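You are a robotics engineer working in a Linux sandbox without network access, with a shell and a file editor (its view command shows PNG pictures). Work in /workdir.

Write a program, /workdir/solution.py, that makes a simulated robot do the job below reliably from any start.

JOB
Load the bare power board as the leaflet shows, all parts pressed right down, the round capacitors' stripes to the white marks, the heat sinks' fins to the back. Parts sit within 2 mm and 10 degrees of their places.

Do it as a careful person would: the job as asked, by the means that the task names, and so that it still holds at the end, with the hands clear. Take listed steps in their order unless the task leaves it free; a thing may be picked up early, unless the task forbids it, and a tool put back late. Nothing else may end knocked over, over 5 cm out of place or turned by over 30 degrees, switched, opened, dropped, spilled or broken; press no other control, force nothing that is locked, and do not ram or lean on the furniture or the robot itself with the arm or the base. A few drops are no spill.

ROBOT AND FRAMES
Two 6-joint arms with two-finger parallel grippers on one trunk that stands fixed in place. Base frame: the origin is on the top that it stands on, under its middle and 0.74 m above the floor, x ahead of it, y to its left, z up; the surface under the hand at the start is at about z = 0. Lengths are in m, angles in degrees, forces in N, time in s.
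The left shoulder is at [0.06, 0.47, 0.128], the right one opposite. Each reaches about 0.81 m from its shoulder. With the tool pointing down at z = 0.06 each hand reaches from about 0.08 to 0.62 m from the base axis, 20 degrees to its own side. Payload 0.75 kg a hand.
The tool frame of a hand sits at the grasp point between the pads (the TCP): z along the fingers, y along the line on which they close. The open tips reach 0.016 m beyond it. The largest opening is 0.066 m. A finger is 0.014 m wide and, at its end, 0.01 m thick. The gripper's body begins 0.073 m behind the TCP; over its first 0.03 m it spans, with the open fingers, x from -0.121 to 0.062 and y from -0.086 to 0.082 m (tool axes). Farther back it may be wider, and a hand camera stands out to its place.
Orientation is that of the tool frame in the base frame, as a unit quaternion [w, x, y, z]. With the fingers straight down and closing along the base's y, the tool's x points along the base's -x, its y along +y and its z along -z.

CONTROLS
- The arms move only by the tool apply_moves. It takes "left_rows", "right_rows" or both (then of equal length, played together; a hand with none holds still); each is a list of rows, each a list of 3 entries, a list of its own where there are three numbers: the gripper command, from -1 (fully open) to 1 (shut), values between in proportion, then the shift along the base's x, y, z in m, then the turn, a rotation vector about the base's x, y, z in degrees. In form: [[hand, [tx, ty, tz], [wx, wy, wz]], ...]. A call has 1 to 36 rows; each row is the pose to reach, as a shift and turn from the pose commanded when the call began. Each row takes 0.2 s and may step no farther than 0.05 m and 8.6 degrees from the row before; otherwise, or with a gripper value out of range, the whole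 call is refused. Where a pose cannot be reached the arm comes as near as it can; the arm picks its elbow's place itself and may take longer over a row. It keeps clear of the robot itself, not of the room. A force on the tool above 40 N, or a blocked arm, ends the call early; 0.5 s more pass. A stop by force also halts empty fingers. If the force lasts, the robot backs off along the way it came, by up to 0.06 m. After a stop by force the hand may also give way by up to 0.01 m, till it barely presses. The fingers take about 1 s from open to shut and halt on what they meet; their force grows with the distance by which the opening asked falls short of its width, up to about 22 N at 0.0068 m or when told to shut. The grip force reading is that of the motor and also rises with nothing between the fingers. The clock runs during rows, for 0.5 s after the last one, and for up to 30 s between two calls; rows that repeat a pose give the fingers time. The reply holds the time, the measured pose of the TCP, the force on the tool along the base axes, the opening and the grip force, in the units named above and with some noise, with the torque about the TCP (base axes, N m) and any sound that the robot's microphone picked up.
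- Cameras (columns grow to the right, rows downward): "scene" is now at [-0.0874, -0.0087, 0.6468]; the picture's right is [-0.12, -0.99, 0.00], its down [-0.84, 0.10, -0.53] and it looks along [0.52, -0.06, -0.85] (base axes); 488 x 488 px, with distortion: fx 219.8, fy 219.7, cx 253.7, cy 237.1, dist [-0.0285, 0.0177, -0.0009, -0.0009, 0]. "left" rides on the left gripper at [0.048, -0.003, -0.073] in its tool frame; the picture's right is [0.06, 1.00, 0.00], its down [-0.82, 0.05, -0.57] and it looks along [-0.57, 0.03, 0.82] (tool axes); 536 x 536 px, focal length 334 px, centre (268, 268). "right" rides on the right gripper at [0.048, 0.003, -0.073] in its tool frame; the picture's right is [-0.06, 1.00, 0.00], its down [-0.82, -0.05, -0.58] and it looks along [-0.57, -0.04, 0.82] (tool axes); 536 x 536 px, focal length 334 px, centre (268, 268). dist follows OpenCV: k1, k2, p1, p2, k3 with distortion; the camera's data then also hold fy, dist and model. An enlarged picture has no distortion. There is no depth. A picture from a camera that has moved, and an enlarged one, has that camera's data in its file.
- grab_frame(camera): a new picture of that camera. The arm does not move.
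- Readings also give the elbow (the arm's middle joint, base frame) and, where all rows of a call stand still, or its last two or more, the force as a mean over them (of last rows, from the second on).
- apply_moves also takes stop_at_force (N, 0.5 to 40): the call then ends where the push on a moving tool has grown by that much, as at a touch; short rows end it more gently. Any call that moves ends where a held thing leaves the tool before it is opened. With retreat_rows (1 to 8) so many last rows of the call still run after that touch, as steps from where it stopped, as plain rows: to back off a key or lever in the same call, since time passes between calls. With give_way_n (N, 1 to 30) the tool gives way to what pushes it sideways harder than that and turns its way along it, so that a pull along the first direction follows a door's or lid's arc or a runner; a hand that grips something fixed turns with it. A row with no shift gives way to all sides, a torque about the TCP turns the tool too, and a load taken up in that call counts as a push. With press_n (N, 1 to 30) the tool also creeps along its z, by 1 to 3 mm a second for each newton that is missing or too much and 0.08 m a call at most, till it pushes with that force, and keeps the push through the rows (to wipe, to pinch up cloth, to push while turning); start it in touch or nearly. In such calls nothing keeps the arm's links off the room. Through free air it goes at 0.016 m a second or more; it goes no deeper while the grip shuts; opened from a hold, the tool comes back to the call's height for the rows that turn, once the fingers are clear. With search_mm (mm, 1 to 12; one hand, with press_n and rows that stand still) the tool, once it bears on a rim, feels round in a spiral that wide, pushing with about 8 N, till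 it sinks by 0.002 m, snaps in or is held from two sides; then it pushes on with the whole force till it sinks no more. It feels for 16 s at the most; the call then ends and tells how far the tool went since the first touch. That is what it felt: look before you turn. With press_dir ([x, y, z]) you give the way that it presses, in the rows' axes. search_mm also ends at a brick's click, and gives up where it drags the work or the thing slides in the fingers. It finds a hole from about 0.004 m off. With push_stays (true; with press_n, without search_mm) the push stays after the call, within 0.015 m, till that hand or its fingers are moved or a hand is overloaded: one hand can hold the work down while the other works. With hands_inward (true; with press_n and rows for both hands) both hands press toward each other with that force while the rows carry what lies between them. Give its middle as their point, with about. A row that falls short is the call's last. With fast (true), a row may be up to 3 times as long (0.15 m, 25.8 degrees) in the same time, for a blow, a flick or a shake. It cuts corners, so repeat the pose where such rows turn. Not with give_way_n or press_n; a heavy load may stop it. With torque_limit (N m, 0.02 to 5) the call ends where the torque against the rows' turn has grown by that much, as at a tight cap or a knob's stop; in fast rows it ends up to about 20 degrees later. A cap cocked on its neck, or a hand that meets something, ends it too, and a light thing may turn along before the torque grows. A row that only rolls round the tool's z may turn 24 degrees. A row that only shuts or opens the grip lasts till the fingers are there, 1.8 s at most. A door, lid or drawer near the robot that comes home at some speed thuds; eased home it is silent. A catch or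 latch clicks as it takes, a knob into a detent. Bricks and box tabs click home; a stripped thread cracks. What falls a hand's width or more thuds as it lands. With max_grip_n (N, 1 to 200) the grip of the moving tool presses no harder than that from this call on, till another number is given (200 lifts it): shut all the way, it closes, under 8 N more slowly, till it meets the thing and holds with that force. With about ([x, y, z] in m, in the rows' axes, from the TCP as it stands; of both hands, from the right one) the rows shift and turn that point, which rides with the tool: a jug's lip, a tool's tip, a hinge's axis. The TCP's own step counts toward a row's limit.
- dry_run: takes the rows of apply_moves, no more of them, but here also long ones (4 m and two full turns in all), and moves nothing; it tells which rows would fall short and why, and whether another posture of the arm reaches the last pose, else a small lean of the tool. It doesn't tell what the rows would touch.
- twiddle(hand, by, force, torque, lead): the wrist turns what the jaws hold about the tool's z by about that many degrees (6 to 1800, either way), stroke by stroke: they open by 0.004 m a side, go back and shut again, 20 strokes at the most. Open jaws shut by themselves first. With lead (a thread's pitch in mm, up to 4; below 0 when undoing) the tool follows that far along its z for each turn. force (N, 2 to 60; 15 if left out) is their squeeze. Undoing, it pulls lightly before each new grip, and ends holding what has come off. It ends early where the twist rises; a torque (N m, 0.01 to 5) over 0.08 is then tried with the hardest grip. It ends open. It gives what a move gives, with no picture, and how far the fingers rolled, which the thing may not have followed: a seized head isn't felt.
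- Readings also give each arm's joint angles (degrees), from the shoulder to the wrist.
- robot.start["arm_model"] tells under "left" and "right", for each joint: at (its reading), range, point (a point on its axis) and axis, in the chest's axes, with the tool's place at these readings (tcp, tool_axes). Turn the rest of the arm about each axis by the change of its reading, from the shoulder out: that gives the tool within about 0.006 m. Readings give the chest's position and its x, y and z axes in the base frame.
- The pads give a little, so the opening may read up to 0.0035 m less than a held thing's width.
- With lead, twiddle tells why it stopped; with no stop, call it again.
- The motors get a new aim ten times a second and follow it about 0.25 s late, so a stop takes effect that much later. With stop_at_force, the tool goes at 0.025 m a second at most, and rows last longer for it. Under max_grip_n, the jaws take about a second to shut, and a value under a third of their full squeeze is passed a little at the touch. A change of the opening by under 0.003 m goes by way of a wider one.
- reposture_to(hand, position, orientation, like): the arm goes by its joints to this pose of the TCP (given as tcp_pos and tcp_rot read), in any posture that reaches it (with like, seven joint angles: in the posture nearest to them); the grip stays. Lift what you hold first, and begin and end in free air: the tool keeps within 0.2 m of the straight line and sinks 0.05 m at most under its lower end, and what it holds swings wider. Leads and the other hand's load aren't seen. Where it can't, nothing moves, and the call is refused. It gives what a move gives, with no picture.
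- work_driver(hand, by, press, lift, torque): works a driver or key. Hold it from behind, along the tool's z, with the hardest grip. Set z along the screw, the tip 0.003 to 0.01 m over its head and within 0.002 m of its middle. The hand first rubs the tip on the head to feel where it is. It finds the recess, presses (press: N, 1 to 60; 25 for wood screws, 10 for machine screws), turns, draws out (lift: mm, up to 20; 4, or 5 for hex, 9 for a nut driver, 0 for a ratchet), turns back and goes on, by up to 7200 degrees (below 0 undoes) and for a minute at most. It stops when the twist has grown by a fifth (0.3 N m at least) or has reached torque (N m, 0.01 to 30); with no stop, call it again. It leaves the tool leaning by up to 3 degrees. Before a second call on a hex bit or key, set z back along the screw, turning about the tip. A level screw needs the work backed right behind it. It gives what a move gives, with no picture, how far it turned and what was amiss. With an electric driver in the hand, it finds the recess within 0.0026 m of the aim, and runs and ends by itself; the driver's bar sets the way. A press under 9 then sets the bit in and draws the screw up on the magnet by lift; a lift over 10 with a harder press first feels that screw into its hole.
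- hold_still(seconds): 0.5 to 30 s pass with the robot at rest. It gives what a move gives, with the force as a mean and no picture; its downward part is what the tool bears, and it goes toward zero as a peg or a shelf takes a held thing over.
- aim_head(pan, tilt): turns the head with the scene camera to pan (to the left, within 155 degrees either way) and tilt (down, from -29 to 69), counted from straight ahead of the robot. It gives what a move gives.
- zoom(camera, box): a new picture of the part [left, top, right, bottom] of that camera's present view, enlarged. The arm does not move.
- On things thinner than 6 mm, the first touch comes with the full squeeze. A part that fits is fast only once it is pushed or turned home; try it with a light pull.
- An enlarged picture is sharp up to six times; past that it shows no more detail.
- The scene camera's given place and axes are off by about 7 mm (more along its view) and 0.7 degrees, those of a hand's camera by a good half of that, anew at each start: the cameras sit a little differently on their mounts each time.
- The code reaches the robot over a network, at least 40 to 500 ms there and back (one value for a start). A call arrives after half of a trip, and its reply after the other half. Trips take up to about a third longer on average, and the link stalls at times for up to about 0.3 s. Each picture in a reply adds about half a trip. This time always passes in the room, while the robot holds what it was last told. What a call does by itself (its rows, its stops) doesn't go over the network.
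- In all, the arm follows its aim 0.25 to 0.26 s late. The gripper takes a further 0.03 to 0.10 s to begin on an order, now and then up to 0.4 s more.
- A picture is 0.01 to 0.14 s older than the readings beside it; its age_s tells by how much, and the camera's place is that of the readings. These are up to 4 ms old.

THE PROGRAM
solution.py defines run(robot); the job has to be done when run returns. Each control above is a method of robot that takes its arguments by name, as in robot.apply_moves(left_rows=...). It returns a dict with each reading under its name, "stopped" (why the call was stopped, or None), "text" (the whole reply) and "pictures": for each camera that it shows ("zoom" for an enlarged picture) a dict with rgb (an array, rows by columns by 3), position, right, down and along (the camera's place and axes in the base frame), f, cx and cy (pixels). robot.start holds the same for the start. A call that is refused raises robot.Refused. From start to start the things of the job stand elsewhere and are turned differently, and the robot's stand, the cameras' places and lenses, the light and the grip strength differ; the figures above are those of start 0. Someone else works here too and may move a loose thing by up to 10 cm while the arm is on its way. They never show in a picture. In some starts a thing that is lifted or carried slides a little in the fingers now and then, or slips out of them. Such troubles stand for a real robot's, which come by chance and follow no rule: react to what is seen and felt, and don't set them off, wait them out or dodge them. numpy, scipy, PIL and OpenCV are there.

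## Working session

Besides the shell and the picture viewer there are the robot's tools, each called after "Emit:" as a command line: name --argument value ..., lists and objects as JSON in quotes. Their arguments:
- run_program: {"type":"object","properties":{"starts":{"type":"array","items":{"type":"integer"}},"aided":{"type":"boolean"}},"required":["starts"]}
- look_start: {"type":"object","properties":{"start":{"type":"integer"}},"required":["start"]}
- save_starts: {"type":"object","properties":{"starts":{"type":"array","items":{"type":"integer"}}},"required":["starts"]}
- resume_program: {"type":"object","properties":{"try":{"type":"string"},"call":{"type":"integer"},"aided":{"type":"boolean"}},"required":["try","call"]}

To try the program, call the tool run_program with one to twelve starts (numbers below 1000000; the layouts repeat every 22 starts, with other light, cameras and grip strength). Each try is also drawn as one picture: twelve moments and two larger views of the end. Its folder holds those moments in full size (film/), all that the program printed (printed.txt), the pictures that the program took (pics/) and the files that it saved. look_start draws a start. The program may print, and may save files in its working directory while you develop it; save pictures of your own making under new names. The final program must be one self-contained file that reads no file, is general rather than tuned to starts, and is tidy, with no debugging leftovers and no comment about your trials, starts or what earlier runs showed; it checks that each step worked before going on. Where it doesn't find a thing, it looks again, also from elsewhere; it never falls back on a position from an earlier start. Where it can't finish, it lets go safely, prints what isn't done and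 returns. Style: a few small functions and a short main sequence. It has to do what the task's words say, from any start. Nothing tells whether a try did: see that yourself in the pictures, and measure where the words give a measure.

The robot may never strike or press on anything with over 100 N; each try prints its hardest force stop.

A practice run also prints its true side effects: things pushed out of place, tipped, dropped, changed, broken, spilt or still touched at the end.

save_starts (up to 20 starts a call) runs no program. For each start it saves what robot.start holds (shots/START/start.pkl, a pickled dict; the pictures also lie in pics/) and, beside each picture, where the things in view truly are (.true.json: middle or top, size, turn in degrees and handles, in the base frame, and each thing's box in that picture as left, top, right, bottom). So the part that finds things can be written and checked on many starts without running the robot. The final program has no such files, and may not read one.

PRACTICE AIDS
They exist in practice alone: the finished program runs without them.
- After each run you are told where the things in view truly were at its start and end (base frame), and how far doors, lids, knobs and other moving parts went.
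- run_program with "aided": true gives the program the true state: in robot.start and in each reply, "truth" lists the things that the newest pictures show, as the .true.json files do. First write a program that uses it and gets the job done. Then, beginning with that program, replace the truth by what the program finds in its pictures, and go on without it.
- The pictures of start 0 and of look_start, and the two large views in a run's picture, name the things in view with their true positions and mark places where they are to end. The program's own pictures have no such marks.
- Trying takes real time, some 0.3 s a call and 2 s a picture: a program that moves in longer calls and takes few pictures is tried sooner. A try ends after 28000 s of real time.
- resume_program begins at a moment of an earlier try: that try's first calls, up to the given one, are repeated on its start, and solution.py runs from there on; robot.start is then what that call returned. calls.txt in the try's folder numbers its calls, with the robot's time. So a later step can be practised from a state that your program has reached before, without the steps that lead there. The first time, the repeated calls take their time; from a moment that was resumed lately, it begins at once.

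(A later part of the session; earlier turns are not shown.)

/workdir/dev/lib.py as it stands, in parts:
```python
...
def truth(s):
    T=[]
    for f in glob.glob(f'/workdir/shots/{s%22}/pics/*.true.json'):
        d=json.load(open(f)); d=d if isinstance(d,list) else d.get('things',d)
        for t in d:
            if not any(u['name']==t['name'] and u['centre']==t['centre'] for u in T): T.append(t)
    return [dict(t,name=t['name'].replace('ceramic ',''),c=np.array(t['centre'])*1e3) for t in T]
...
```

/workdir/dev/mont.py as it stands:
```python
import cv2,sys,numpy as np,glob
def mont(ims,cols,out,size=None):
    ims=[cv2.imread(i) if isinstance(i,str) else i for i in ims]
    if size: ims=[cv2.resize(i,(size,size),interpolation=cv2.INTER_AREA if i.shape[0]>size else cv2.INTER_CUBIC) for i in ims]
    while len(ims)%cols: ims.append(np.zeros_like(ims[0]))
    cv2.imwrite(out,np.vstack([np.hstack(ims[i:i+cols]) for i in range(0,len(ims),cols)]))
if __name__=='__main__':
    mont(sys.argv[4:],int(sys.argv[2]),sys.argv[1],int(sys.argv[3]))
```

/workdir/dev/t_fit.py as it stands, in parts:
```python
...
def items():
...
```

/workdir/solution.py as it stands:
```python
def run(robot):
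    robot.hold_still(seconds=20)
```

```bash
cd /workdir; cat dev/sim.py dev/fake.py dev/lib.py
```

```text
"""Offline stand-in: kinematics with friction, parts that follow the fingers, vision replaced by the truth. Tests the logic only."""
from lib import *
import lib
G=globals()
class Fake:
    class Refused(Exception): pass
    def __init__(s,n,world):
        s.start=pickle.load(open(f'/workdir/shots/{n}/start.pkl','rb')); s.arms={h:Arm(h,s.start) for h in SHOULDERS}; s.t=0; s.w={h:66 for h in SHOULDERS}; s.world=world; s.held={}; s.rng=np.random.default_rng(n)
    def reply(s,stopped=None):
        r={'stopped':stopped,'text':'','time':s.t}
        for h,a in s.arms.items():
            q=a.q/DEG*((-1,1,1,-1,1,-1) if h=='left' else 1)
            r.update({h+'_joint angles':np.insert(q,2,0),h+'_tcp_pos':a.nominal(a.q)[:3,3]/1e3,h+'_gripper_width':s.w[h]/1e3,h+'_contact_force':[0,0,0]})
        return r
    def reposture_to(s,hand,position,orientation,like):
        s.arms[hand].aim=pose(Rotation.from_quat(np.roll(orientation,-1)).as_matrix(),np.array(position)*1e3); s.t+=.8; return s.reply()
    def apply_moves(s,**k):
        stopped=None
        for h,a in s.arms.items():
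            rows=k.get(h+'_rows')
            if rows is None: continue
            assert len(rows)<=36; prev=a.aim; n=len(rows)
            for g,t,w in rows:
                T=pose(Rotation.from_rotvec(w,degrees=True).as_matrix()@a.aim[:3,:3],a.aim[:3,3]+np.array(t)*1e3)
                assert norm(T[:3,3]-prev[:3,3])<50 and norm(rotvec(T@inv(prev)))<8.6*DEG; prev=T
                q=a.nominal_angles(shift(s.rng.normal(0,.4,3))@T); gv=give(q); d=q-gv-a.q; f=FRICTION+LOAD_FRICTION*abs(gv); a.q=a.q+d-np.clip(d,-f,f)
            a.aim=T; want=(1-g)*33
            if h in s.held:
                p,rel=s.held[h]; p.pose=a.tool()@rel
                if True:
                    slot=min((x for x in SLOTS if x.name==p.name),key=lambda x:norm(BENCH.seat(x)[:3,3]-p.pose[:3,3])); dz=BENCH.seat(slot)[2,3]-p.pose[2,3]
                    if norm((BENCH.seat(slot)-p.pose)[:2,3])<6 and (dz>0 or 'press_n' in k): a.q=a.solve(shift(dz*Z)@a.tool()); p.pose=a.tool()@rel
                if want>0: del s.held[h]
                elif n>8 and len(s.held)==1 and s.rng.random()<DROP:
                    del s.held[h]; stopped='dropped'; p.pose=pose(spin(2,s.rng.uniform(0,7))@spin(0,np.pi/2),(s.rng.uniform(250,420),BENCH.board[1,3]+s.rng.choice([-1,1])*s.rng.uniform(200,380),0)); p.pose[2,3]=15-apply(p.pose,p.shape.corners)[:,2].min()
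            if h not in s.held:
                if want==0 and s.w[h]>0:
                    for p in s.world:
                        if p.solid.distance(apply(a.tool(),[(x,0,z) for x in (-5,0,5) for z in (8,14)])).min()<0:
                            s.held[h]=(p,inv(a.tool())@p.pose); want=np.ptp(apply(s.held[h][1],p.shape.corners)[:,1])-.8; break
                s.w[h]=want
                if want==0:
                    tip=apply(a.tool(),finger_corners([(0,-7,7,-10,10)],1,0))
                    for p in s.world:
                        dz=apply(p.pose,p.shape.corners)[:,2].max()-tip[:,2].min()
                        if norm(p.middle[:2]-tip.mean(0)[:2])<14 and dz>0: a.q=a.solve(shift(dz*Z)@a.tool()); tip[:,2]+=dz
        s.t+=0.2*n+0.7; return s.reply(stopped)
def true_fit(shape,place,within):
    ps=[p for p in WORLD if p.shape is shape and norm(p.middle-place)<within]
    return Fit(60,.8,ps[0].pose.copy()) if ps else Fit(-5,.2,shift(place))
MOVED=[np.eye(4)]
class V(View):
    def moved(s,T): MOVED[0]=T; v=View.moved(s,T); v.T=T; return v
def look(rig,arm,at=None,span=70):
    rig.robot._r.t+=.4; return V(np.zeros((536,536,3),np.uint8),334,(267.5,267.5),arm.tool()@arm.mount)
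def in_frame(shape,place,view,within):
    T=getattr(view,'T',np.eye(4)); f=true_fit(shape,apply(inv(T),place),within); return f._replace(pose=T@f.pose)
def like(sh,T,f):
    if sh is not SHAPES['fuse']: return f
    return f._replace(pose=min((f.pose@turn(a*DEG*X) for a in range(360)),key=lambda U:-np.sum(U[:3,:3]*T[:3,:3])))
def parts(self,near):
    for p in WORLD:
        if p.name in self.names and not any(norm(p.middle-o.middle)<10 for o in self.bench.loose+self.bench.seated):
            self.bench.loose.append(Part(p.name,p.pose.copy(),50)); yield self.bench.loose[-1]
Rig.look=look; Search.parts=parts
D=vars(lib)
D.update(locate=lambda sh,views,place,slack,starts=():in_frame(sh,place,views[0],slack+5),follow_up=lambda sh,T,view,*a:like(sh,T,in_frame(sh,apply(T,sh.middle),view,8)),
  best_way_round=lambda sh,fit,views:fit,by_stripe=lambda sh,fit,views:fit,stripe_angle=lambda *a:0,check_board=lambda *a:None,measure_furniture=lambda *a:None,
  best_fit=lambda sh,starts,views,**k:in_frame(sh,apply(starts[0],sh.middle),views[0],8),calibrate=lambda rig:BENCH.board)
_note=D['note']
D['note']=lambda kind,*a: None if kind in('checkpoint','reply') or (len(a)==3 and isinstance(a[1],Fit)) or kind not in SHOW else _note(kind,*a)
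if __name__=='__main__':
    n=int(sys.argv[1]); DROP=float(sys.argv[2]); SHOW=sys.argv[3:]; rng=np.random.default_rng(n); os.chdir('/tmp')
    b=[t for t in truth(n) if 'board' in t['name']][0]; BENCH=Bench(board_pose(*b['c'][:2],rng.choice([-1,1])*np.pi/2+rng.uniform(-.17,.17))); WORLD=[]
    for slot in SLOTS:
        while True:
            sh=SHAPES[slot.name]; R=spin(2,rng.uniform(0,7))@[spin(0,90*DEG),spin(0,-90*DEG),spin(0,np.pi),spin(1,90*DEG)][rng.integers(2 if round_axis(sh) is not None else 4)]@(spin(2,rng.uniform(0,7)) if slot.name in CANS else np.eye(3))
            p=Part(slot.name,pose(R,(*(b['c'][:2]+rng.uniform((-215,-510),(200,510))),100)))
            c=apply(p.pose,sh.corners); lift=c[:,2].min()
            for h in (0,7,15):
                p.pose[2,3]=100-lift+h; pts=apply(p.pose,np.r_[sh.corners,sh.faces[:,:3]])
                if clearance(pts,BENCH.furniture).min()>-.01: break
            else: continue
            if clearance(pts,[o.solid for o in WORLD]+KEEP_OUT+[BENCH.leaflet]).min()>2 and p.middle[0]>90: WORLD.append(p); break
    r=ROBOT[0]=Proxy(Fake(n,WORLD)); t=time.process_time(); D['run'](r); print('sim time %.0f calls %d cpu %.0f'%(r.t,r.n,time.process_time()-t))
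"""kinematics-only stand-in robot for smoke tests"""
from lib import *
class Fake:
    class Refused(Exception): pass
    def __init__(s,n=1):
        s.start=pickle.load(open(f'/workdir/shots/{n}/start.pkl','rb')); s.arms={h:Arm(h,s.start) for h in SHOULDERS}; s.t=0; s.w={h:66 for h in SHOULDERS}
    def reply(s):
        r={'stopped':None,'text':'','time':s.t}
        for h,a in s.arms.items():
            q=a.q/DEG*((-1,1,1,-1,1,-1) if h=='left' else 1)
            r.update({h+'_joint angles':np.insert(q,2,0),h+'_tcp_pos':a.nominal(a.q)[:3,3]/1e3,h+'_gripper_width':s.w[h]/1e3,h+'_contact_force':[0,0,0]})
        return r
    def apply_moves(s,**k):
        for h,a in s.arms.items():
            rows=k.get(h+'_rows')
            if rows is None: continue
            assert len(rows)<=36; prev=a.aim; n=len(rows)
            for g,t,w in rows:
                T=pose(Rotation.from_rotvec(w,degrees=True).as_matrix()@a.aim[:3,:3],a.aim[:3,3]+np.array(t)*1e3)
                assert norm(T[:3,3]-prev[:3,3])<50 and norm(rotvec(T@inv(prev)))<8.6*DEG; prev=T
                q=a.nominal_angles(T); d=q-give(q)-a.q; a.q=a.q+d-np.clip(d,-FRICTION,FRICTION)
            a.aim=T; s.w[h]=(1-g)*33
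        s.t+=0.2*n+0.7; return s.reply()
    def grab_frame(s,camera):
        a=s.arms[camera]; C=a.nominal(a.q)@a.given_mount; p=dict(s.start['pictures'][camera]); src=rawview(p)
        if not hasattr(s,'src'): s.src=rawview(s.start['pictures']['left'])
        v=View(None,p['f'],(267.5,267.5),C); px=np.stack(np.meshgrid(np.arange(536),np.arange(536)),-1)
        p.update(position=C[:3,3]/1e3,right=C[:3,0],down=C[:3,1],along=C[:3,2],rgb=sample(s.src.rgb,s.src.project(v.on_level(px,37.5))))
        return {'pictures':{camera:p}}
    def zoom(s,camera,box): return {'pictures':{'zoom':s.grab_frame(camera)['pictures'][camera]}}
if __name__=='__main__':
    os.chdir('/tmp'); r=Fake(8); t=time.time(); run(r); print(r.t,time.time()-t)
import glob,os
os.environ.setdefault('OPENBLAS_NUM_THREADS','1')
for _f in sorted(glob.glob('/workdir/src/*.py')):
    exec(compile(open(_f).read(),_f,'exec'),globals())
import pickle,time,sys,json
np.set_printoptions(precision=2,suppress=True,linewidth=170)
from mont import mont
def draw(view,items,text=''):
    im=view.rgb[...,::-1].copy()
    for shape,T in items:
        p,t,w=shown_edges(shape,T,view)
        for q,ww in zip(view.project(apply(T,p)),w):
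            cv2.circle(im,(int(q[0]*16),int(q[1]*16)),16,(0,255,0) if ww>0.45 else (255,0,255),-1,cv2.LINE_AA,4)
    cv2.putText(im,text,(5,22),0,0.7,(0,0,255),2)
    return im
def rawview(p):
    return View(p['rgb'],p['f'],(p['cx']-.5,p['cy']-.5),pose(cv2.Rodrigues(cv2.Rodrigues(np.stack([p['right'],p['down'],p['along']],1))[0])[0],p['position']*1e3))
def unpack(t): return View(t[0],t[1],t[2],t[3],[Solid(*s) for s in t[4]])
def truth(s):
    T=[]
    for f in glob.glob(f'/workdir/shots/{s%22}/pics/*.true.json'):
        d=json.load(open(f)); d=d if isinstance(d,list) else d.get('things',d)
        for t in d:
            if not any(u['name']==t['name'] and u['centre']==t['centre'] for u in T): T.append(t)
    return [dict(t,name=t['name'].replace('ceramic ',''),c=np.array(t['centre'])*1e3) for t in T]
def load_dbg(f):
    name,T0,T1,t=pickle.load(open(f,'rb'))
    v=unpack((cv2.imdecode(t[0],1),)+tuple(t[1:])); return name,T0,T1,v
def frames_of(run,rig,lo=2,hi=26):
    fs=[f for f in sorted(glob.glob(f'/workdir/runs/{run}/pics/*.json')) if 'zoom' not in f and 'scene' not in f][lo:hi]
    V=[]
    for f in fs:
        j=json.load(open(f)); arm=rig.arms['right' in f]
        given=camera_pose({k:np.array(v) for k,v in j.items()})
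        q=arm.nominal_angles(given@inv(arm.given_mount))
        V.append(View(cv2.imread(f[:-4]+'png')[...,::-1].copy(),j['f'],(267.5,267.5),arm.tool(q)@arm.mount,[s.at(arm.tool(q)) for s in fingers(66)]))
    return V
def state_of(run,ck=None):
    ck=ck or min(int(os.path.basename(f)[:-4]) for f in glob.glob(f'/workdir/runs/{run}/ck/*.pkl'))
    d,st=pickle.load(open(f'/workdir/runs/{run}/ck/{ck}.pkl','rb'))
    class R: start={}; Refused=None
    return restore_rig(R,st),bench_from(d)
_r=globals().pop('run',None); exec(open('/workdir/dev/harness.py').read()); run=_r
def wire(im,view,solid,col=(0,255,0)):
    from scipy.spatial import ConvexHull
    h=ConvexHull(solid.corners)
    for f,nb in enumerate(h.neighbors):
        for c,o in enumerate(nb):
            if o>f and h.equations[f,:3]@h.equations[o,:3]<.999:
                a,b=view.project(solid.corners[np.delete(h.simplices[f],c)]); cv2.line(im,tuple((a*16).astype(int)),tuple((b*16).astype(int)),col,1,cv2.LINE_AA,4)
```

```bash
cd /workdir; cat dev/harness.py dev/exp9.py dev/build.py; cat dev/t_plan.py | head -50; ls runs | tail -30; df -h . | tail -1
```

```text
# ---- dev harness
import resource, pickle, time as _time, os, traceback, re, sys
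np.set_printoptions(precision=2, suppress=True, linewidth=170)
class Proxy:
    def __init__(s, robot): s._r=robot; s.n=0; s.t=robot.start.get("time",0); s.last=None; s.Refused=robot.Refused; s.start=robot.start
    def __getattr__(s, name):
        f=getattr(s._r,name)
        def g(**k):
            if os.path.exists('/workdir/STOP') or os.path.exists('STOP'): raise SystemExit('stopped by hand')
            r=f(**k); s.n+=1; s.t=r.get("time",s.t); s.last=r; return r
        return g
def arm_state(a):
    d=dict(a.__dict__); d['load']=None if a.load is None else (a.load.name,a.load.pose); return d
def restore_rig(robot, states):
    rig=Rig.__new__(Rig); rig.robot=robot; rig.heard=''; rig.arms=[]
    for d in states:
        a=Arm.__new__(Arm); a.__dict__.update(d); rig.arms.append(a)
        if a.load: a.load=Part(*a.load)
        if 'tool_offset' not in d: a.tool_offset=shift(a.given_mount[:3,3]-CAMERA_PLACES[a.name]); a.set_errors(a.errors); a.load=a.load and Part(a.load.name,inv(a.tool_offset)@a.load.pose)
    return rig
def pk(v): return (v.rgb, v.focal, v.centre, v.camera, [(s.corners, s.planes) for s in v.screens])
ROBOT=[None]; COUNT=[0]
def overlay(view,items,text=''):
    im=view.rgb[...,::-1].copy()
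    for shape,T in items:
        p,t,w=shown_edges(shape,T,view)
        for q,ww in zip(view.project(apply(T,p)),w):
            cv2.circle(im,(int(q[0]*16),int(q[1]*16)),16,(0,255,0) if ww>0.45 else (255,0,255),-1,cv2.LINE_AA,4)
    cv2.putText(im,text,(5,22),0,0.7,(0,0,255),2)
    return im
def fmt(x):
    if isinstance(x,np.ndarray) and x.shape==(4,4): return fmt(x[:3,3])+fmt(rotvec(x)/DEG)
    if isinstance(x,np.ndarray): return '('+' '.join('%.1f'%v for v in x.ravel())+')'
    return '%.2f'%x if isinstance(x,(float,np.floating)) else str(x)
PICS=globals().get('PICS',()); RIG=[None]
def tell_truth(name,middle,seat=None):
    T=[t for t in (ROBOT[0].last or {}).get('truth',[]) if t['name'].replace('ceramic ','').startswith(name) and ('cover' in t['name'])==('cover' in name) and 'centre' in t] if ROBOT[0] else []
    if T:
        t=min(T,key=lambda t:norm(np.array(t['centre'])*1e3-middle)); c=np.array(t['centre'])*1e3
        print('     truth',fmt(c),'minus belief',fmt(c-middle),'' if seat is None else 'in seat '+fmt(apply(inv(seat),c)),'yaw',t.get('yaw'),'tilt',t.get('tilt'),flush=True)
def note(kind,*a):
    r=ROBOT[0]; head='%d %.0f %s'%(r.n,r.t,kind) if r else kind
    if kind=='reply':
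        r_=a[0]; t=[l for l in r_['text'].split('\n') if l and 'stops so far' not in l and not re.match(r'(left|right)[_ ](tcp|cont|wrist|grip|joint|elbow|mean)|chest|head pan|time:',l)]
        if t or r_['stopped']: print(head,r_['stopped'],t,flush=True)
    elif len(a)==3 and isinstance(a[0],Arm):
        arm,slot,b=a; T=inv(b.seat(slot))@arm.carried.pose; T=min((T@w for w in twins(arm.load.shape)),key=lambda T:norm(rotvec(T)))
        print(head,fmt(T),'off %.1f %.1f'%off_seat(b,slot,arm.carried.pose),'F',fmt(arm.force),'w %.1f'%arm.width,flush=True)
        if slot.name in PICS and r:
            v=Rig.look(RIG[0],arm,arm.carried.middle,70); COUNT[0]+=1; cv2.imwrite('dbg/%04d_%s.jpg'%(COUNT[0],kind),overlay(v,[(arm.load.shape,arm.carried.pose)],'%d %s'%(r.n,kind)))
        if r and (slot.name in PICS or kind=='seen'): tell_truth(slot.name,arm.carried.middle,b.seat(slot))
    elif kind=='checkpoint':
        rig,b=a; RIG[0]=rig; d=dict(board=b.board,mat=b.mat,lshift=b.leaflet.corners[:,1].mean()-b.mat[1,3],filled=[SLOTS.index(s) for s in b.filled],loose=[(p.name,p.pose,p.score) for p in b.loose],mistakes=b.mistakes,astray=b.astray)
        os.makedirs('ck',exist_ok=True); pickle.dump((d,[arm_state(x) for x in rig.arms]),open('ck/%d.pkl'%r.n,'wb')); print(head,'==== filled',len(b.filled),'loose',len(b.loose),'cpu %.0f rss %d wall %s'%(_time.process_time(),resource.getrusage(0).ru_maxrss/1024,_time.strftime('%H:%M')),flush=True)
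    elif len(a)==3 and isinstance(a[1],Fit):
        part,fit,views=a; d=fit.pose@inv(part.pose)
        print(head,part.name,'%.0f %.2f'%fit[:2],'at',fmt(apply(fit.pose,part.shape.middle)),'moved',fmt(apply(d,part.middle)-part.middle),fmt(rotvec(d)/DEG),flush=True)
        if kind in('examine','seated','again'): tell_truth(part.name,apply(fit.pose,part.shape.middle))
        os.makedirs('dbg',exist_ok=True)
        for k,v in enumerate(views):
            COUNT[0]+=1; name='dbg/%04d_%s'%(COUNT[0],kind)
            cv2.imwrite(name+'.jpg',overlay(v,[(part.shape,fit.pose)],'%d %s %.0f %.2f'%(r.n if r else 0,kind,*fit[:2])))
            pickle.dump((getattr(part,'name',''),part.pose,fit.pose,(cv2.imencode('.jpg',v.rgb,[1,97])[1],)+pk(v)[1:]),open(name+'.pkl','wb'))
    else: print(head,*map(fmt,a),flush=True)
def start_from(robot,path):
    robot=ROBOT[0]=Proxy(robot); board,st=pickle.load(open(path,'rb')); rig=restore_rig(robot,st)
    for a in rig.arms: a.checks=np.full(6,4.)
    return rig,Bench(board)
def bench_from(d):
    b=Bench(d['board']); b.furnish(d['mat'][:2,3],d['lshift']); b.filled=[SLOTS[i] for i in d['filled']]; b.loose=[Part(*p) for p in d['loose']]; b.mistakes=d['mistakes']; b.astray=d.get('astray',{}); return b
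def resume_from(robot,run,n):
    robot=ROBOT[0]=Proxy(robot); robot.n=n; d,st=pickle.load(open(glob.glob(f'/workdir/runs/{run}*/ck/{n}.pkl')[0],'rb'))
    return restore_rig(robot,st),bench_from(d)
import glob
START=int(os.getcwd().split('start')[-1]) if 'start' in os.getcwd() else None
if 'run' in globals():
    _run=run
    def run(robot):
        sys.stdout=open('log.txt','w',buffering=1); ROBOT[0]=Proxy(robot)
        try: _run(ROBOT[0])
        except Exception: traceback.print_exc(file=sys.stdout); raise
TRIES=4; PICS=('fuse','fuse cover')
SUBSETS={1:[0,1,2,3],5:[0,1,3,2],13:[0,1,2,3],19:[0,1,3,2],3:[8,15,16,17],7:[15,17,18,8],12:[4,6,10,13,14],6:[5,9,14,11,15]}
def run(robot):
    rig=Rig(robot); bench=prepare(rig)
    for k in SUBSETS[START]:
        ok=load_slot(rig,bench,SLOTS[k]); print('RESULT',SLOTS[k].name,ok,'%.0f'%robot.t)
        if not ok:
            with suppress(Trouble): free_hands(rig,bench)
    withdraw(rig,bench)
import glob,sys,re
fs=sorted(glob.glob('/workdir/src/*.py'))
txt='\n\n'.join(open(f).read() for f in fs)
if len(sys.argv)==1: txt=re.sub(r'(?m)^ *note\(.*\n','',txt)
for extra in sys.argv[1:]: txt+='\n\n'+open(extra).read()
compile(txt,'solution.py','exec')
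open('/workdir/solution.py','w').write(txt); print(len(txt.splitlines()),'lines')
from lib import *
board,st=pickle.load(open('../runs/011_start0/cal.pkl','rb')); rig=restore_rig(None,st); L,R=rig.arms
b=Bench(board); rng=np.random.default_rng(int(sys.argv[1]))
def desc(h): 
    G=h.poses[0]; return f"close{G[:3,1].round(1)} app{G[:3,2].round(1)} pad{apply(G,PAD).round(0)} w{h.widths[0]:.0f}".replace(' 0. ','0').replace('  ',' ')
seen=set()
for slot in SLOTS:
    t=time.process_time(); sh=SHAPES[slot.name]; w=Ways(rig,b,slot); t1=time.process_time()-t
    print(slot.name,len(w.holds),[(len(w.seating[a]),round(w.seating[a].costs[0],1)) for a in rig.arms],'t %.1f'%t1)
    if slot.name not in seen and (len(sys.argv)<3 or any(a in slot.name for a in sys.argv[2:])):
      seen.add(slot.name)
      for Rx in (spin(0,90*DEG),spin(0,180*DEG),spin(1,90*DEG))[:1 if slot.name=='fuse' else 3]:
        Rr=spin(2,rng.uniform(0,7))@Rx; T=pose(Rr,(rng.uniform(230,450),-85+rng.choice([-1,1])*rng.uniform(220,380),0)); T[2,3]=15-apply(T,sh.corners)[:,2].min()
        p=Part(slot.name,T); b.loose=[p]; t=time.process_time(); c,arm,h=plan_pick(rig,b,p,w); t2=time.process_time()-t
        print('  up',T[2,:3].round(0),'%.1f'%c,'t %.1f'%t2,end=' ')
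        b.loose=[]
        for k in range(4):
            if arm is None: break
            print('|',desc(h),end=' ')
            arm.load=Part(slot.name,inv(h.poses[0])); arm.width=h.widths[0]-1; o=rig.other(arm); ph=present_hold(arm)
            t=time.process_time()
            try: plan=plan_handover(rig,b,arm,w)
            except Trouble as e: print(e); plan=None
            arm.load=None
            if plan is None: break
            n=plan[0]; room=hand_distance(apply(inv(ph.poses)@n.poses,hand_outline(n,4)),ph,4)
            print('room %.1f t %.1f'%(room[0],time.process_time()-t),end=' '); arm,h=o,n
        print()
    b.filled.append(slot)
010_start3
010_start6
010_start7
010_start9
011_start0
012_start0
013_start0
014_start0
014_start12
014_start3
014_start6
015_start0
016_start0
017_start6
018_start0
018_start2
018_start6
019_start1
019_start12
019_start13
019_start19
019_start3
019_start5
019_start6
019_start7
020_start7
021_start7
022_start7
023_start7
024_start3
/dev/vda        252G  2.2G   79G   3% /
```

```bash
cd /workdir/dev; python3 -c "
from lib import *
for t in truth(3): print({k:v for k,v in t.items() if k not in ('c','box')})
" | cut -c1-260; cat t3.py t2.py; grep -n -i "keep\|robot itself\|short" ../runs/01[4-9]*/log.txt | head -20
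```

```text
{'name': 'bare power board', 'centre': [0.35, -0.035, 0.026], 'size': [0.29, 0.2, 0.038], 'yaw': -90.0, 'tilt': 0, 'foot_top_z': [0.007, 0.046]}
{'name': 'main transformer', 'centre': [0.46, 0.443, 0.017], 'size': [0.04, 0.034, 0.035], 'yaw': -5.0, 'tilt': 0, 'foot_top_z': [0.0, 0.035]}
{'name': 'standby transformer', 'centre': [0.209, -0.261, 0.019], 'size': [0.024, 0.02, 0.025], 'yaw': -144.0, 'tilt': 0, 'foot_top_z': [0.007, 0.032]}
{'name': 'output capacitor', 'centre': [0.27, -0.188, 0.015], 'size': [0.016, 0.016, 0.03], 'yaw': 95.0, 'tilt': 90, 'foot_top_z': [0.006, 0.024]}
{'name': 'output capacitor', 'centre': [0.35, -0.42, 0.025], 'size': [0.016, 0.016, 0.03], 'yaw': -90.0, 'tilt': 0, 'foot_top_z': [0.01, 0.04]}
{'name': 'output capacitor', 'centre': [0.35, 0.265, 0.025], 'size': [0.016, 0.016, 0.03], 'yaw': -90.0, 'tilt': 0, 'foot_top_z': [0.01, 0.04]}
{'name': 'line choke', 'centre': [0.138, 0.149, 0.009], 'size': [0.026, 0.018, 0.03], 'yaw': 38.0, 'tilt': 92, 'foot_top_z': [-0.001, 0.018]}
{'name': 'ring choke', 'centre': [0.454, -0.492, 0.011], 'size': [0.024, 0.014, 0.032], 'yaw': 38.0, 'tilt': 77, 'foot_top_z': [-0.001, 0.023]}
{'name': 'mains capacitor', 'centre': [0.445, -0.25, 0.022], 'size': [0.026, 0.011, 0.024], 'yaw': -90.0, 'tilt': 0, 'foot_top_z': [0.01, 0.034]}
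{'name': 'mains capacitor', 'centre': [0.165, -0.22, 0.006], 'size': [0.026, 0.011, 0.024], 'yaw': 118.0, 'tilt': 90, 'foot_top_z': [0.0, 0.011]}
{'name': 'relay', 'centre': [0.378, -0.197, 0.015], 'size': [0.02, 0.016, 0.022], 'yaw': -154.0, 'tilt': 90, 'foot_top_z': [0.007, 0.023]}
{'name': 'bridge rectifier', 'centre': [0.13, 0.116, 0.003], 'size': [0.022, 0.006, 0.024], 'yaw': 132.0, 'tilt': 90, 'foot_top_z': [0.0, 0.006]}
{'name': 'mains header', 'centre': [0.167, 0.033, 0.005], 'size': [0.016, 0.01, 0.018], 'yaw': 7.0, 'tilt': 90, 'foot_top_z': [0.0, 0.01]}
{'name': 'output header', 'centre': [0.353, -0.479, 0.012], 'size': [0.028, 0.01, 0.018], 'yaw': 41.0, 'tilt': 90, 'foot_top_z': [0.007, 0.017]}
{'name': 'heat sink', 'centre': [0.499, 0.236, 0.022], 'size': [0.046, 0.016, 0.035], 'yaw': -15.0, 'tilt': 13, 'foot_top_z': [0.0, 0.045]}
{'name': 'heat sink', 'centre': [0.197, -0.471, 0.022], 'size': [0.046, 0.016, 0.035], 'yaw': -101.0, 'tilt': 8, 'foot_top_z': [0.001, 0.042]}
from lib import *
def fit_near(run,name,near):
    for f in sorted(glob.glob(f'/workdir/runs/{run}/dbg/*_examine.pkl')):
        n,T0,T1,t=pickle.load(open(f,'rb'))
        if n==name and norm(apply(T1,SHAPES[name].middle)[:2]-near)<15: return Part(name,T1)
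for run,ck,name,near,slot in (('019_start1',211,'output header',(239,-450),2),('019_start13',253,'output header',(184,-408),2),('019_start12',286,'standby transformer',(115,-25),13),('019_start7',242,'reservoir capacitor',(160,355),18),('019_start5',323,'mains header',(384,461),3),('019_start1',None,'fuse',(484,37),0),('019_start6',272,'heat sink',(189,-590),15)):
    rig,bench=state_of(run,ck); part=fit_near(run,name,near)
    if part is None: print(run,'no fit'); continue
    bench.loose=[p for p in bench.loose if norm(p.middle-part.middle)>10]+[part]
    print(run,name,'at',part.middle,'up',part.pose[2,:3],'mat',bench.mat[:2,3],'near',[(p.name,round(norm(p.middle-part.middle))) for p in bench.loose if 0<norm(p.middle-part.middle)<70])
    for ways in (Ways(rig,bench,SLOTS[slot]),None):
        cost,arm,hold=plan_pick(rig,bench,part,ways)
        if arm: T=part.pose@hold.poses[0]; q=arm.solve(T@shift(-STANDOFF*Z)); print('   %.1f'%cost,arm.name,'z',T[:3,2],'q',arm.solve(T)/DEG,'route',route(arm,q,bench.no_go) is not None)
        else: print('   none')
from lib import *
rig,bench=state_of('019_start7',132) if False else (None,None)
class R: start=pickle.load(open('/workdir/shots/7/start.pkl','rb')); Refused=None
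rig=Rig(R); bench=Bench(board_pose(350,0,np.pi/2))
for arm in rig.arms: arm.q=resting(arm)
seen=set()
for i,slot in enumerate(SLOTS):
    if slot.name in seen: continue
    seen.add(slot.name); bench.filled=SLOTS[:i]; t=time.process_time(); ways=Ways(rig,bench,slot); sh=SHAPES[slot.name]; out=[]
    for label,Rr in (('up',np.eye(3)),('side',spin(0,90*DEG)),('side2',spin(0,-90*DEG)),('down',spin(0,np.pi)),('end',spin(1,90*DEG))):
        if slot.name=='fuse' and label!='up' or label=='side2' and slot.name!='heat sink' or label=='end' and slot.name in CANS: continue
        p=Part(slot.name,pose(spin(2,.5)@Rr,(350,300,0))); c=apply(p.pose,sh.corners); p.pose[2,3]=15-(c[:,2].min() if label!='up' or slot.name=='fuse' else 0); bench.loose=[p]
        cost,arm,hold=plan_pick(rig,bench,p,ways); out.append('%s %.1f'%(label,min(cost,99)))
    print('%-20s'%slot.name,len(ways.holds),[ (len(v),round(v.costs.min(initial=99),1)) for v in ways.seating.values()],out,'%.1fs'%(time.process_time()-t),flush=True)
../runs/015_start0/log.txt:1:0 0 25 leeway [34, 34, 33, 33, 33, 31, 29, 27, 25, 24, 22, 20, 18, 16, 15, 13, 11, 10, 8, 7, 5, 4, 3, 1, 0] {'stopped': None, 'text': "right hand would fall short: row 18, 19, 20, 21, 22, 23, 24, 25 (row 18: the arm would meet the robot's body; short by 0.01 m and 0.0 degrees; no clear posture reaches the last pose from here)", 'right hand would fall short': "row 18, 19, 20, 21, 22, 23, 24, 25 (row 18: the arm would meet the robot's body; short by 0.01 m and 0.0 degrees; no clear posture reaches the last pose from here)"}
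../runs/015_start0/log.txt:2:0 0 80 leeway [46, 44, 42, 40, 38, 36, 35, 33, 31, 29, 28, 26, 24, 23, 21, 20, 19, 17, 16, 15, 14, 13, 12, 11, 10] {'stopped': None, 'text': "right hand would fall short: row 20, 21, 22, 23, 24, 25 (row 20: the arm would meet the robot's body; short by 0.012 m and 0.0 degrees; no clear posture reaches the last pose from here)", 'right hand would fall short': "row 20, 21, 22, 23, 24, 25 (row 20: the arm would meet the robot's body; short by 0.012 m and 0.0 degrees; no clear posture reaches the last pose from here)"}
../runs/015_start0/log.txt:4:0 15 25 leeway [51, 50, 48, 46, 44, 41, 39, 37, 35, 33, 31, 29, 27, 25, 23, 22, 20, 18, 16, 14, 13, 11, 9, 8, 6] {'stopped': None, 'text': "right hand would fall short: row 19, 20, 21, 22, 23, 24, 25 (row 19: the arm would meet the robot's body; short by 0.007 m and 0.0 degrees; no clear posture reaches the last pose from here)", 'right hand would fall short': "row 19, 20, 21, 22, 23, 24, 25 (row 19: the arm would meet the robot's body; short by 0.007 m and 0.0 degrees; no clear posture reaches the last pose from here)"}
../runs/015_start0/log.txt:5:0 15 80 leeway [45, 46, 46, 47, 47, 46, 44, 42, 40, 38, 36, 34, 32, 31, 29, 27, 25, 24, 22, 21, 19, 18, 16, 15, 14] {'stopped': None, 'text': "right hand would fall short: row 19, 20, 21, 22, 23, 24, 25 (row 19: the arm would meet the robot's body; short by 0.006 m and 0.0 degrees; no clear posture reaches the last pose from here)", 'right hand would fall short': "row 19, 20, 21, 22, 23, 24, 25 (row 19: the arm would meet the robot's body; short by 0.006 m and 0.0 degrees; no clear posture reaches the last pose from here)"}
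../runs/015_start0/log.txt:7:0 30 25 leeway [40, 41, 42, 43, 44, 44, 45, 46, 44, 42, 40, 38, 36, 34, 32, 29, 27, 26, 24, 22, 20, 18, 16, 14, 12] {'stopped': None, 'text': "right hand would fall short: row 20, 21, 22, 23, 24, 25 (row 20: the arm would meet the robot's body; short by 0.006 m and 0.0 degrees; no clear posture reaches the last pose from here)", 'right hand would fall short': "row 20, 21, 22, 23, 24, 25 (row 20: the arm would meet the robot's body; short by 0.006 m and 0.0 degrees; no clear posture reaches the last pose from here)"}
../runs/015_start0/log.txt:8:0 30 80 leeway [30, 31, 32, 33, 34, 34, 35, 35, 36, 36, 37, 37, 38, 38, 36, 34, 32, 30, 28, 26, 25, 23, 21, 20, 18] {'stopped': None, 'text': "right hand would fall short: row 19, 20, 21, 22, 23, 24, 25 (row 19: the arm would meet the robot's body; short by 0.009 m and 0.0 degrees; no clear posture reaches the last pose from here)", 'right hand would fall short': "row 19, 20, 21, 22, 23, 24, 25 (row 19: the arm would meet the robot's body; short by 0.009 m and 0.0 degrees; no clear posture reaches the last pose from here)"}
../runs/015_start0/log.txt:10:0 42 25 leeway [28, 29, 30, 31, 32, 33, 34, 35, 36, 37, 38, 39, 40, 40, 38, 35, 33, 31, 29, 27, 25, 23, 21, 19, 17] {'stopped': None, 'text': "right hand would fall short: row 20, 21, 22, 23, 24, 25 (row 20: the arm would meet the robot's body; short by 0.005 m and 0.0 degrees; no clear posture reaches the last pose from here)", 'right hand would fall short': "row 20, 21, 22, 23, 24, 25 (row 20: the arm would meet the robot's body; short by 0.005 m and 0.0 degrees; no clear posture reaches the last pose from here)"}
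../runs/015_start0/log.txt:11:0 42 80 leeway [19, 20, 21, 22, 23, 24, 25, 26, 27, 27, 28, 29, 29, 30, 30, 31, 31, 31, 32, 30, 28, 27, 25, 23, 21] {'stopped': None, 'text': "right hand would fall short: row 19, 20, 21, 22, 23, 24, 25 (row 19: the arm would meet the robot's body; short by 0.011 m and 0.0 degrees; no clear posture reaches the last pose from here)", 'right hand would fall short': "row 19, 20, 21, 22, 23, 24, 25 (row 19: the arm would meet the robot's body; short by 0.011 m and 0.0 degrees; no clear posture reaches the last pose from here)"}
../runs/015_start0/log.txt:13:45 0 25 leeway [34, 34, 33, 33, 33, 31, 29, 27, 25, 24, 22, 20, 18, 16, 15, 13, 11, 10, 8, 7, 5, 4, 3, 1, 0] {'stopped': None, 'text': "right hand would fall short: row 14, 15, 16, 17, 18, 19, 20, 21, 22, 23, 24, 25 (row 14: the arm would meet the robot's body; short by 0.008 m and 0.0 degrees; no clear posture reaches the last pose from here)", 'right hand would fall short': "row 14, 15, 16, 17, 18, 19, 20, 21, 22, 23, 24, 25 (row 14: the arm would meet the robot's body; short by 0.008 m and 0.0 degrees; no clear posture reaches the last pose from here)"}
../runs/015_start0/log.txt:14:45 0 80 leeway [46, 44, 42, 40, 38, 36, 35, 33, 31, 29, 28, 26, 24, 23, 21, 20, 19, 17, 16, 15, 14, 13, 12, 11, 10] {'stopped': None, 'text': "right hand would fall short: row 17, 18, 19, 20, 21, 22, 23, 24, 25 (row 17: the arm would meet the robot's body; short by 0.011 m and 0.0 degrees; no clear posture reaches the last pose from here)", 'right hand would fall short': "row 17, 18, 19, 20, 21, 22, 23, 24, 25 (row 17: the arm would meet the robot's body; short by 0.011 m and 0.0 degrees; no clear posture reaches the last pose from here)"}
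../runs/015_start0/log.txt:16:45 15 25 leeway [51, 50, 48, 46, 44, 41, 39, 37, 35, 33, 31, 29, 27, 25, 23, 22, 20, 18, 16, 14, 13, 11, 9, 8, 6] {'stopped': None, 'text': "right hand would fall short: row 15, 16, 17, 18, 19, 20, 21, 22, 23, 24, 25 (row 15: the arm would meet the robot's body; short by 0.004 m and 0.0 degrees; no clear posture reaches the last pose from here)", 'right hand would fall short': "row 15, 16, 17, 18, 19, 20, 21, 22, 23, 24, 25 (row 15: the arm would meet the robot's body; short by 0.004 m and 0.0 degrees; no clear posture reaches the last pose from here)"}
../runs/015_start0/log.txt:17:45 15 80 leeway [45, 46, 46, 47, 47, 46, 44, 42, 40, 38, 36, 34, 32, 31, 29, 27, 25, 24, 22, 21, 19, 18, 16, 15, 14] {'stopped': None, 'text': "right hand would fall short: row 16, 17, 18, 19, 20, 21, 22, 23, 24, 25 (row 16: the arm would meet the robot's body; short by 0.004 m and 0.0 degrees; no clear posture reaches the last pose from here)", 'right hand would fall short': "row 16, 17, 18, 19, 20, 21, 22, 23, 24, 25 (row 16: the arm would meet the robot's body; short by 0.004 m and 0.0 degrees; no clear posture reaches the last pose from here)"}
../runs/015_start0/log.txt:19:45 30 25 leeway [40, 41, 42, 43, 44, 44, 45, 46, 44, 42, 40, 38, 36, 34, 32, 29, 27, 26, 24, 22, 20, 18, 16, 14, 12] {'stopped': None, 'text': "right hand would fall short: row 17, 18, 19, 20, 21, 22, 23, 24, 25 (row 17: the arm would meet the robot's body; short by 0.01 m and 0.0 degrees; no clear posture reaches the last pose from here)", 'right hand would fall short': "row 17, 18, 19, 20, 21, 22, 23, 24, 25 (row 17: the arm would meet the robot's body; short by 0.01 m and 0.0 degrees; no clear posture reaches the last pose from here)"}
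../runs/015_start0/log.txt:20:45 30 80 leeway [30, 31, 32, 33, 34, 34, 35, 35, 36, 36, 37, 37, 38, 38, 36, 34, 32, 30, 28, 26, 25, 23, 21, 20, 18] {'stopped': None, 'text': "right hand would fall short: row 16, 17, 18, 19, 20, 21, 22, 23, 24, 25 (row 16: the arm would meet the robot's body; short by 0.005 m and 0.0 degrees; no clear posture reaches the last pose from here)", 'right hand would fall short': "row 16, 17, 18, 19, 20, 21, 22, 23, 24, 25 (row 16: the arm would meet the robot's body; short by 0.005 m and 0.0 degrees; no clear posture reaches the last pose from here)"}
../runs/015_start0/log.txt:22:45 42 25 leeway [28, 29, 30, 31, 32, 33, 34, 35, 36, 37, 38, 39, 40, 40, 38, 35, 33, 31, 29, 27, 25, 23, 21, 19, 17] {'stopped': None, 'text': "right hand would fall short: row 17, 18, 19, 20, 21, 22, 23, 24, 25 (row 17: the arm would meet the robot's body; short by 0.012 m and 0.0 degrees; no clear posture reaches the last pose from here)", 'right hand would fall short': "row 17, 18, 19, 20, 21, 22, 23, 24, 25 (row 17: the arm would meet the robot's body; short by 0.012 m and 0.0 degrees; no clear posture reaches the last pose from here)"}
../runs/015_start0/log.txt:23:45 42 80 leeway [19, 20, 21, 22, 23, 24, 25, 26, 27, 27, 28, 29, 29, 30, 30, 31, 31, 31, 32, 30, 28, 27, 25, 23, 21] {'stopped': None, 'text': "right hand would fall short: row 17, 18, 19, 20, 21, 22, 23, 24, 25 (row 17: the arm would meet the robot's body; short by 0.007 m and 0.0 degrees; no clear posture reaches the last pose from here)", 'right hand would fall short': "row 17, 18, 19, 20, 21, 22, 23, 24, 25 (row 17: the arm would meet the robot's body; short by 0.007 m and 0.0 degrees; no clear posture reaches the last pose from here)"}
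../runs/015_start0/log.txt:24:45 42 170 leeway [4, 5, 6, 7, 8, 8, 9, 9, 10, 10, 11, 11, 11, 11, 12, 12, 12, 12, 11, 11, 11, 11, 10, 10, 9] {'stopped': None, 'text': "right hand would fall short: row 25 (row 25: the arm would meet the robot's body; short by 0.004 m and 0.0 degrees; no clear posture reaches the last pose from here; it does with the tool turned by [-4.0, -13.0, 7.0] degrees about the base axes)", 'right hand would fall short': "row 25 (row 25: the arm would meet the robot's body; short by 0.004 m and 0.0 degrees; no clear posture reaches the last pose from here; it does with the tool turned by [-4.0, -13.0, 7.0] degrees about the base axes)"}
../runs/015_start0/log.txt:25:90 0 25 leeway [34, 34, 33, 33, 33, 31, 29, 27, 25, 24, 22, 20, 18, 16, 15, 13, 11, 10, 8, 7, 5, 4, 3, 1, 0] {'stopped': None, 'text': "right hand would fall short: row 14, 15, 16, 17, 18, 19, 20, 21, 22, 23, 24, 25 (row 14: the arm would meet the robot's body; short by 0.008 m and 0.0 degrees; no clear posture reaches the last pose from here)", 'right hand would fall short': "row 14, 15, 16, 17, 18, 19, 20, 21, 22, 23, 24, 25 (row 14: the arm would meet the robot's body; short by 0.008 m and 0.0 degrees; no clear posture reaches the last pose from here)"}
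../runs/015_start0/log.txt:26:90 0 80 leeway [46, 44, 42, 40, 38, 36, 35, 33, 31, 29, 28, 26, 24, 23, 21, 20, 19, 17, 16, 15, 14, 13, 12, 11, 10] {'stopped': None, 'text': "right hand would fall short: row 16, 17, 18, 19, 20, 21, 22, 23, 24, 25 (row 16: the arm would meet the robot's body; short by 0.01 m and 0.0 degrees; no clear posture reaches the last pose from here)", 'right hand would fall short': "row 16, 17, 18, 19, 20, 21, 22, 23, 24, 25 (row 16: the arm would meet the robot's body; short by 0.01 m and 0.0 degrees; no clear posture reaches the last pose from here)"}
../runs/015_start0/log.txt:28:90 15 25 leeway [51, 50, 48, 46, 44, 41, 39, 37, 35, 33, 31, 29, 27, 25, 23, 22, 20, 18, 16, 14, 13, 11, 9, 8, 6] {'stopped': None, 'text': "right hand would fall short: row 15, 16, 17, 18, 19, 20, 21, 22, 23, 24, 25 (row 15: the arm would meet the robot's body; short by 0.008 m and 0.0 degrees; no clear posture reaches the last pose from here)", 'right hand would fall short': "row 15, 16, 17, 18, 19, 20, 21, 22, 23, 24, 25 (row 15: the arm would meet the robot's body; short by 0.008 m and 0.0 degrees; no clear posture reaches the last pose from here)"}
```

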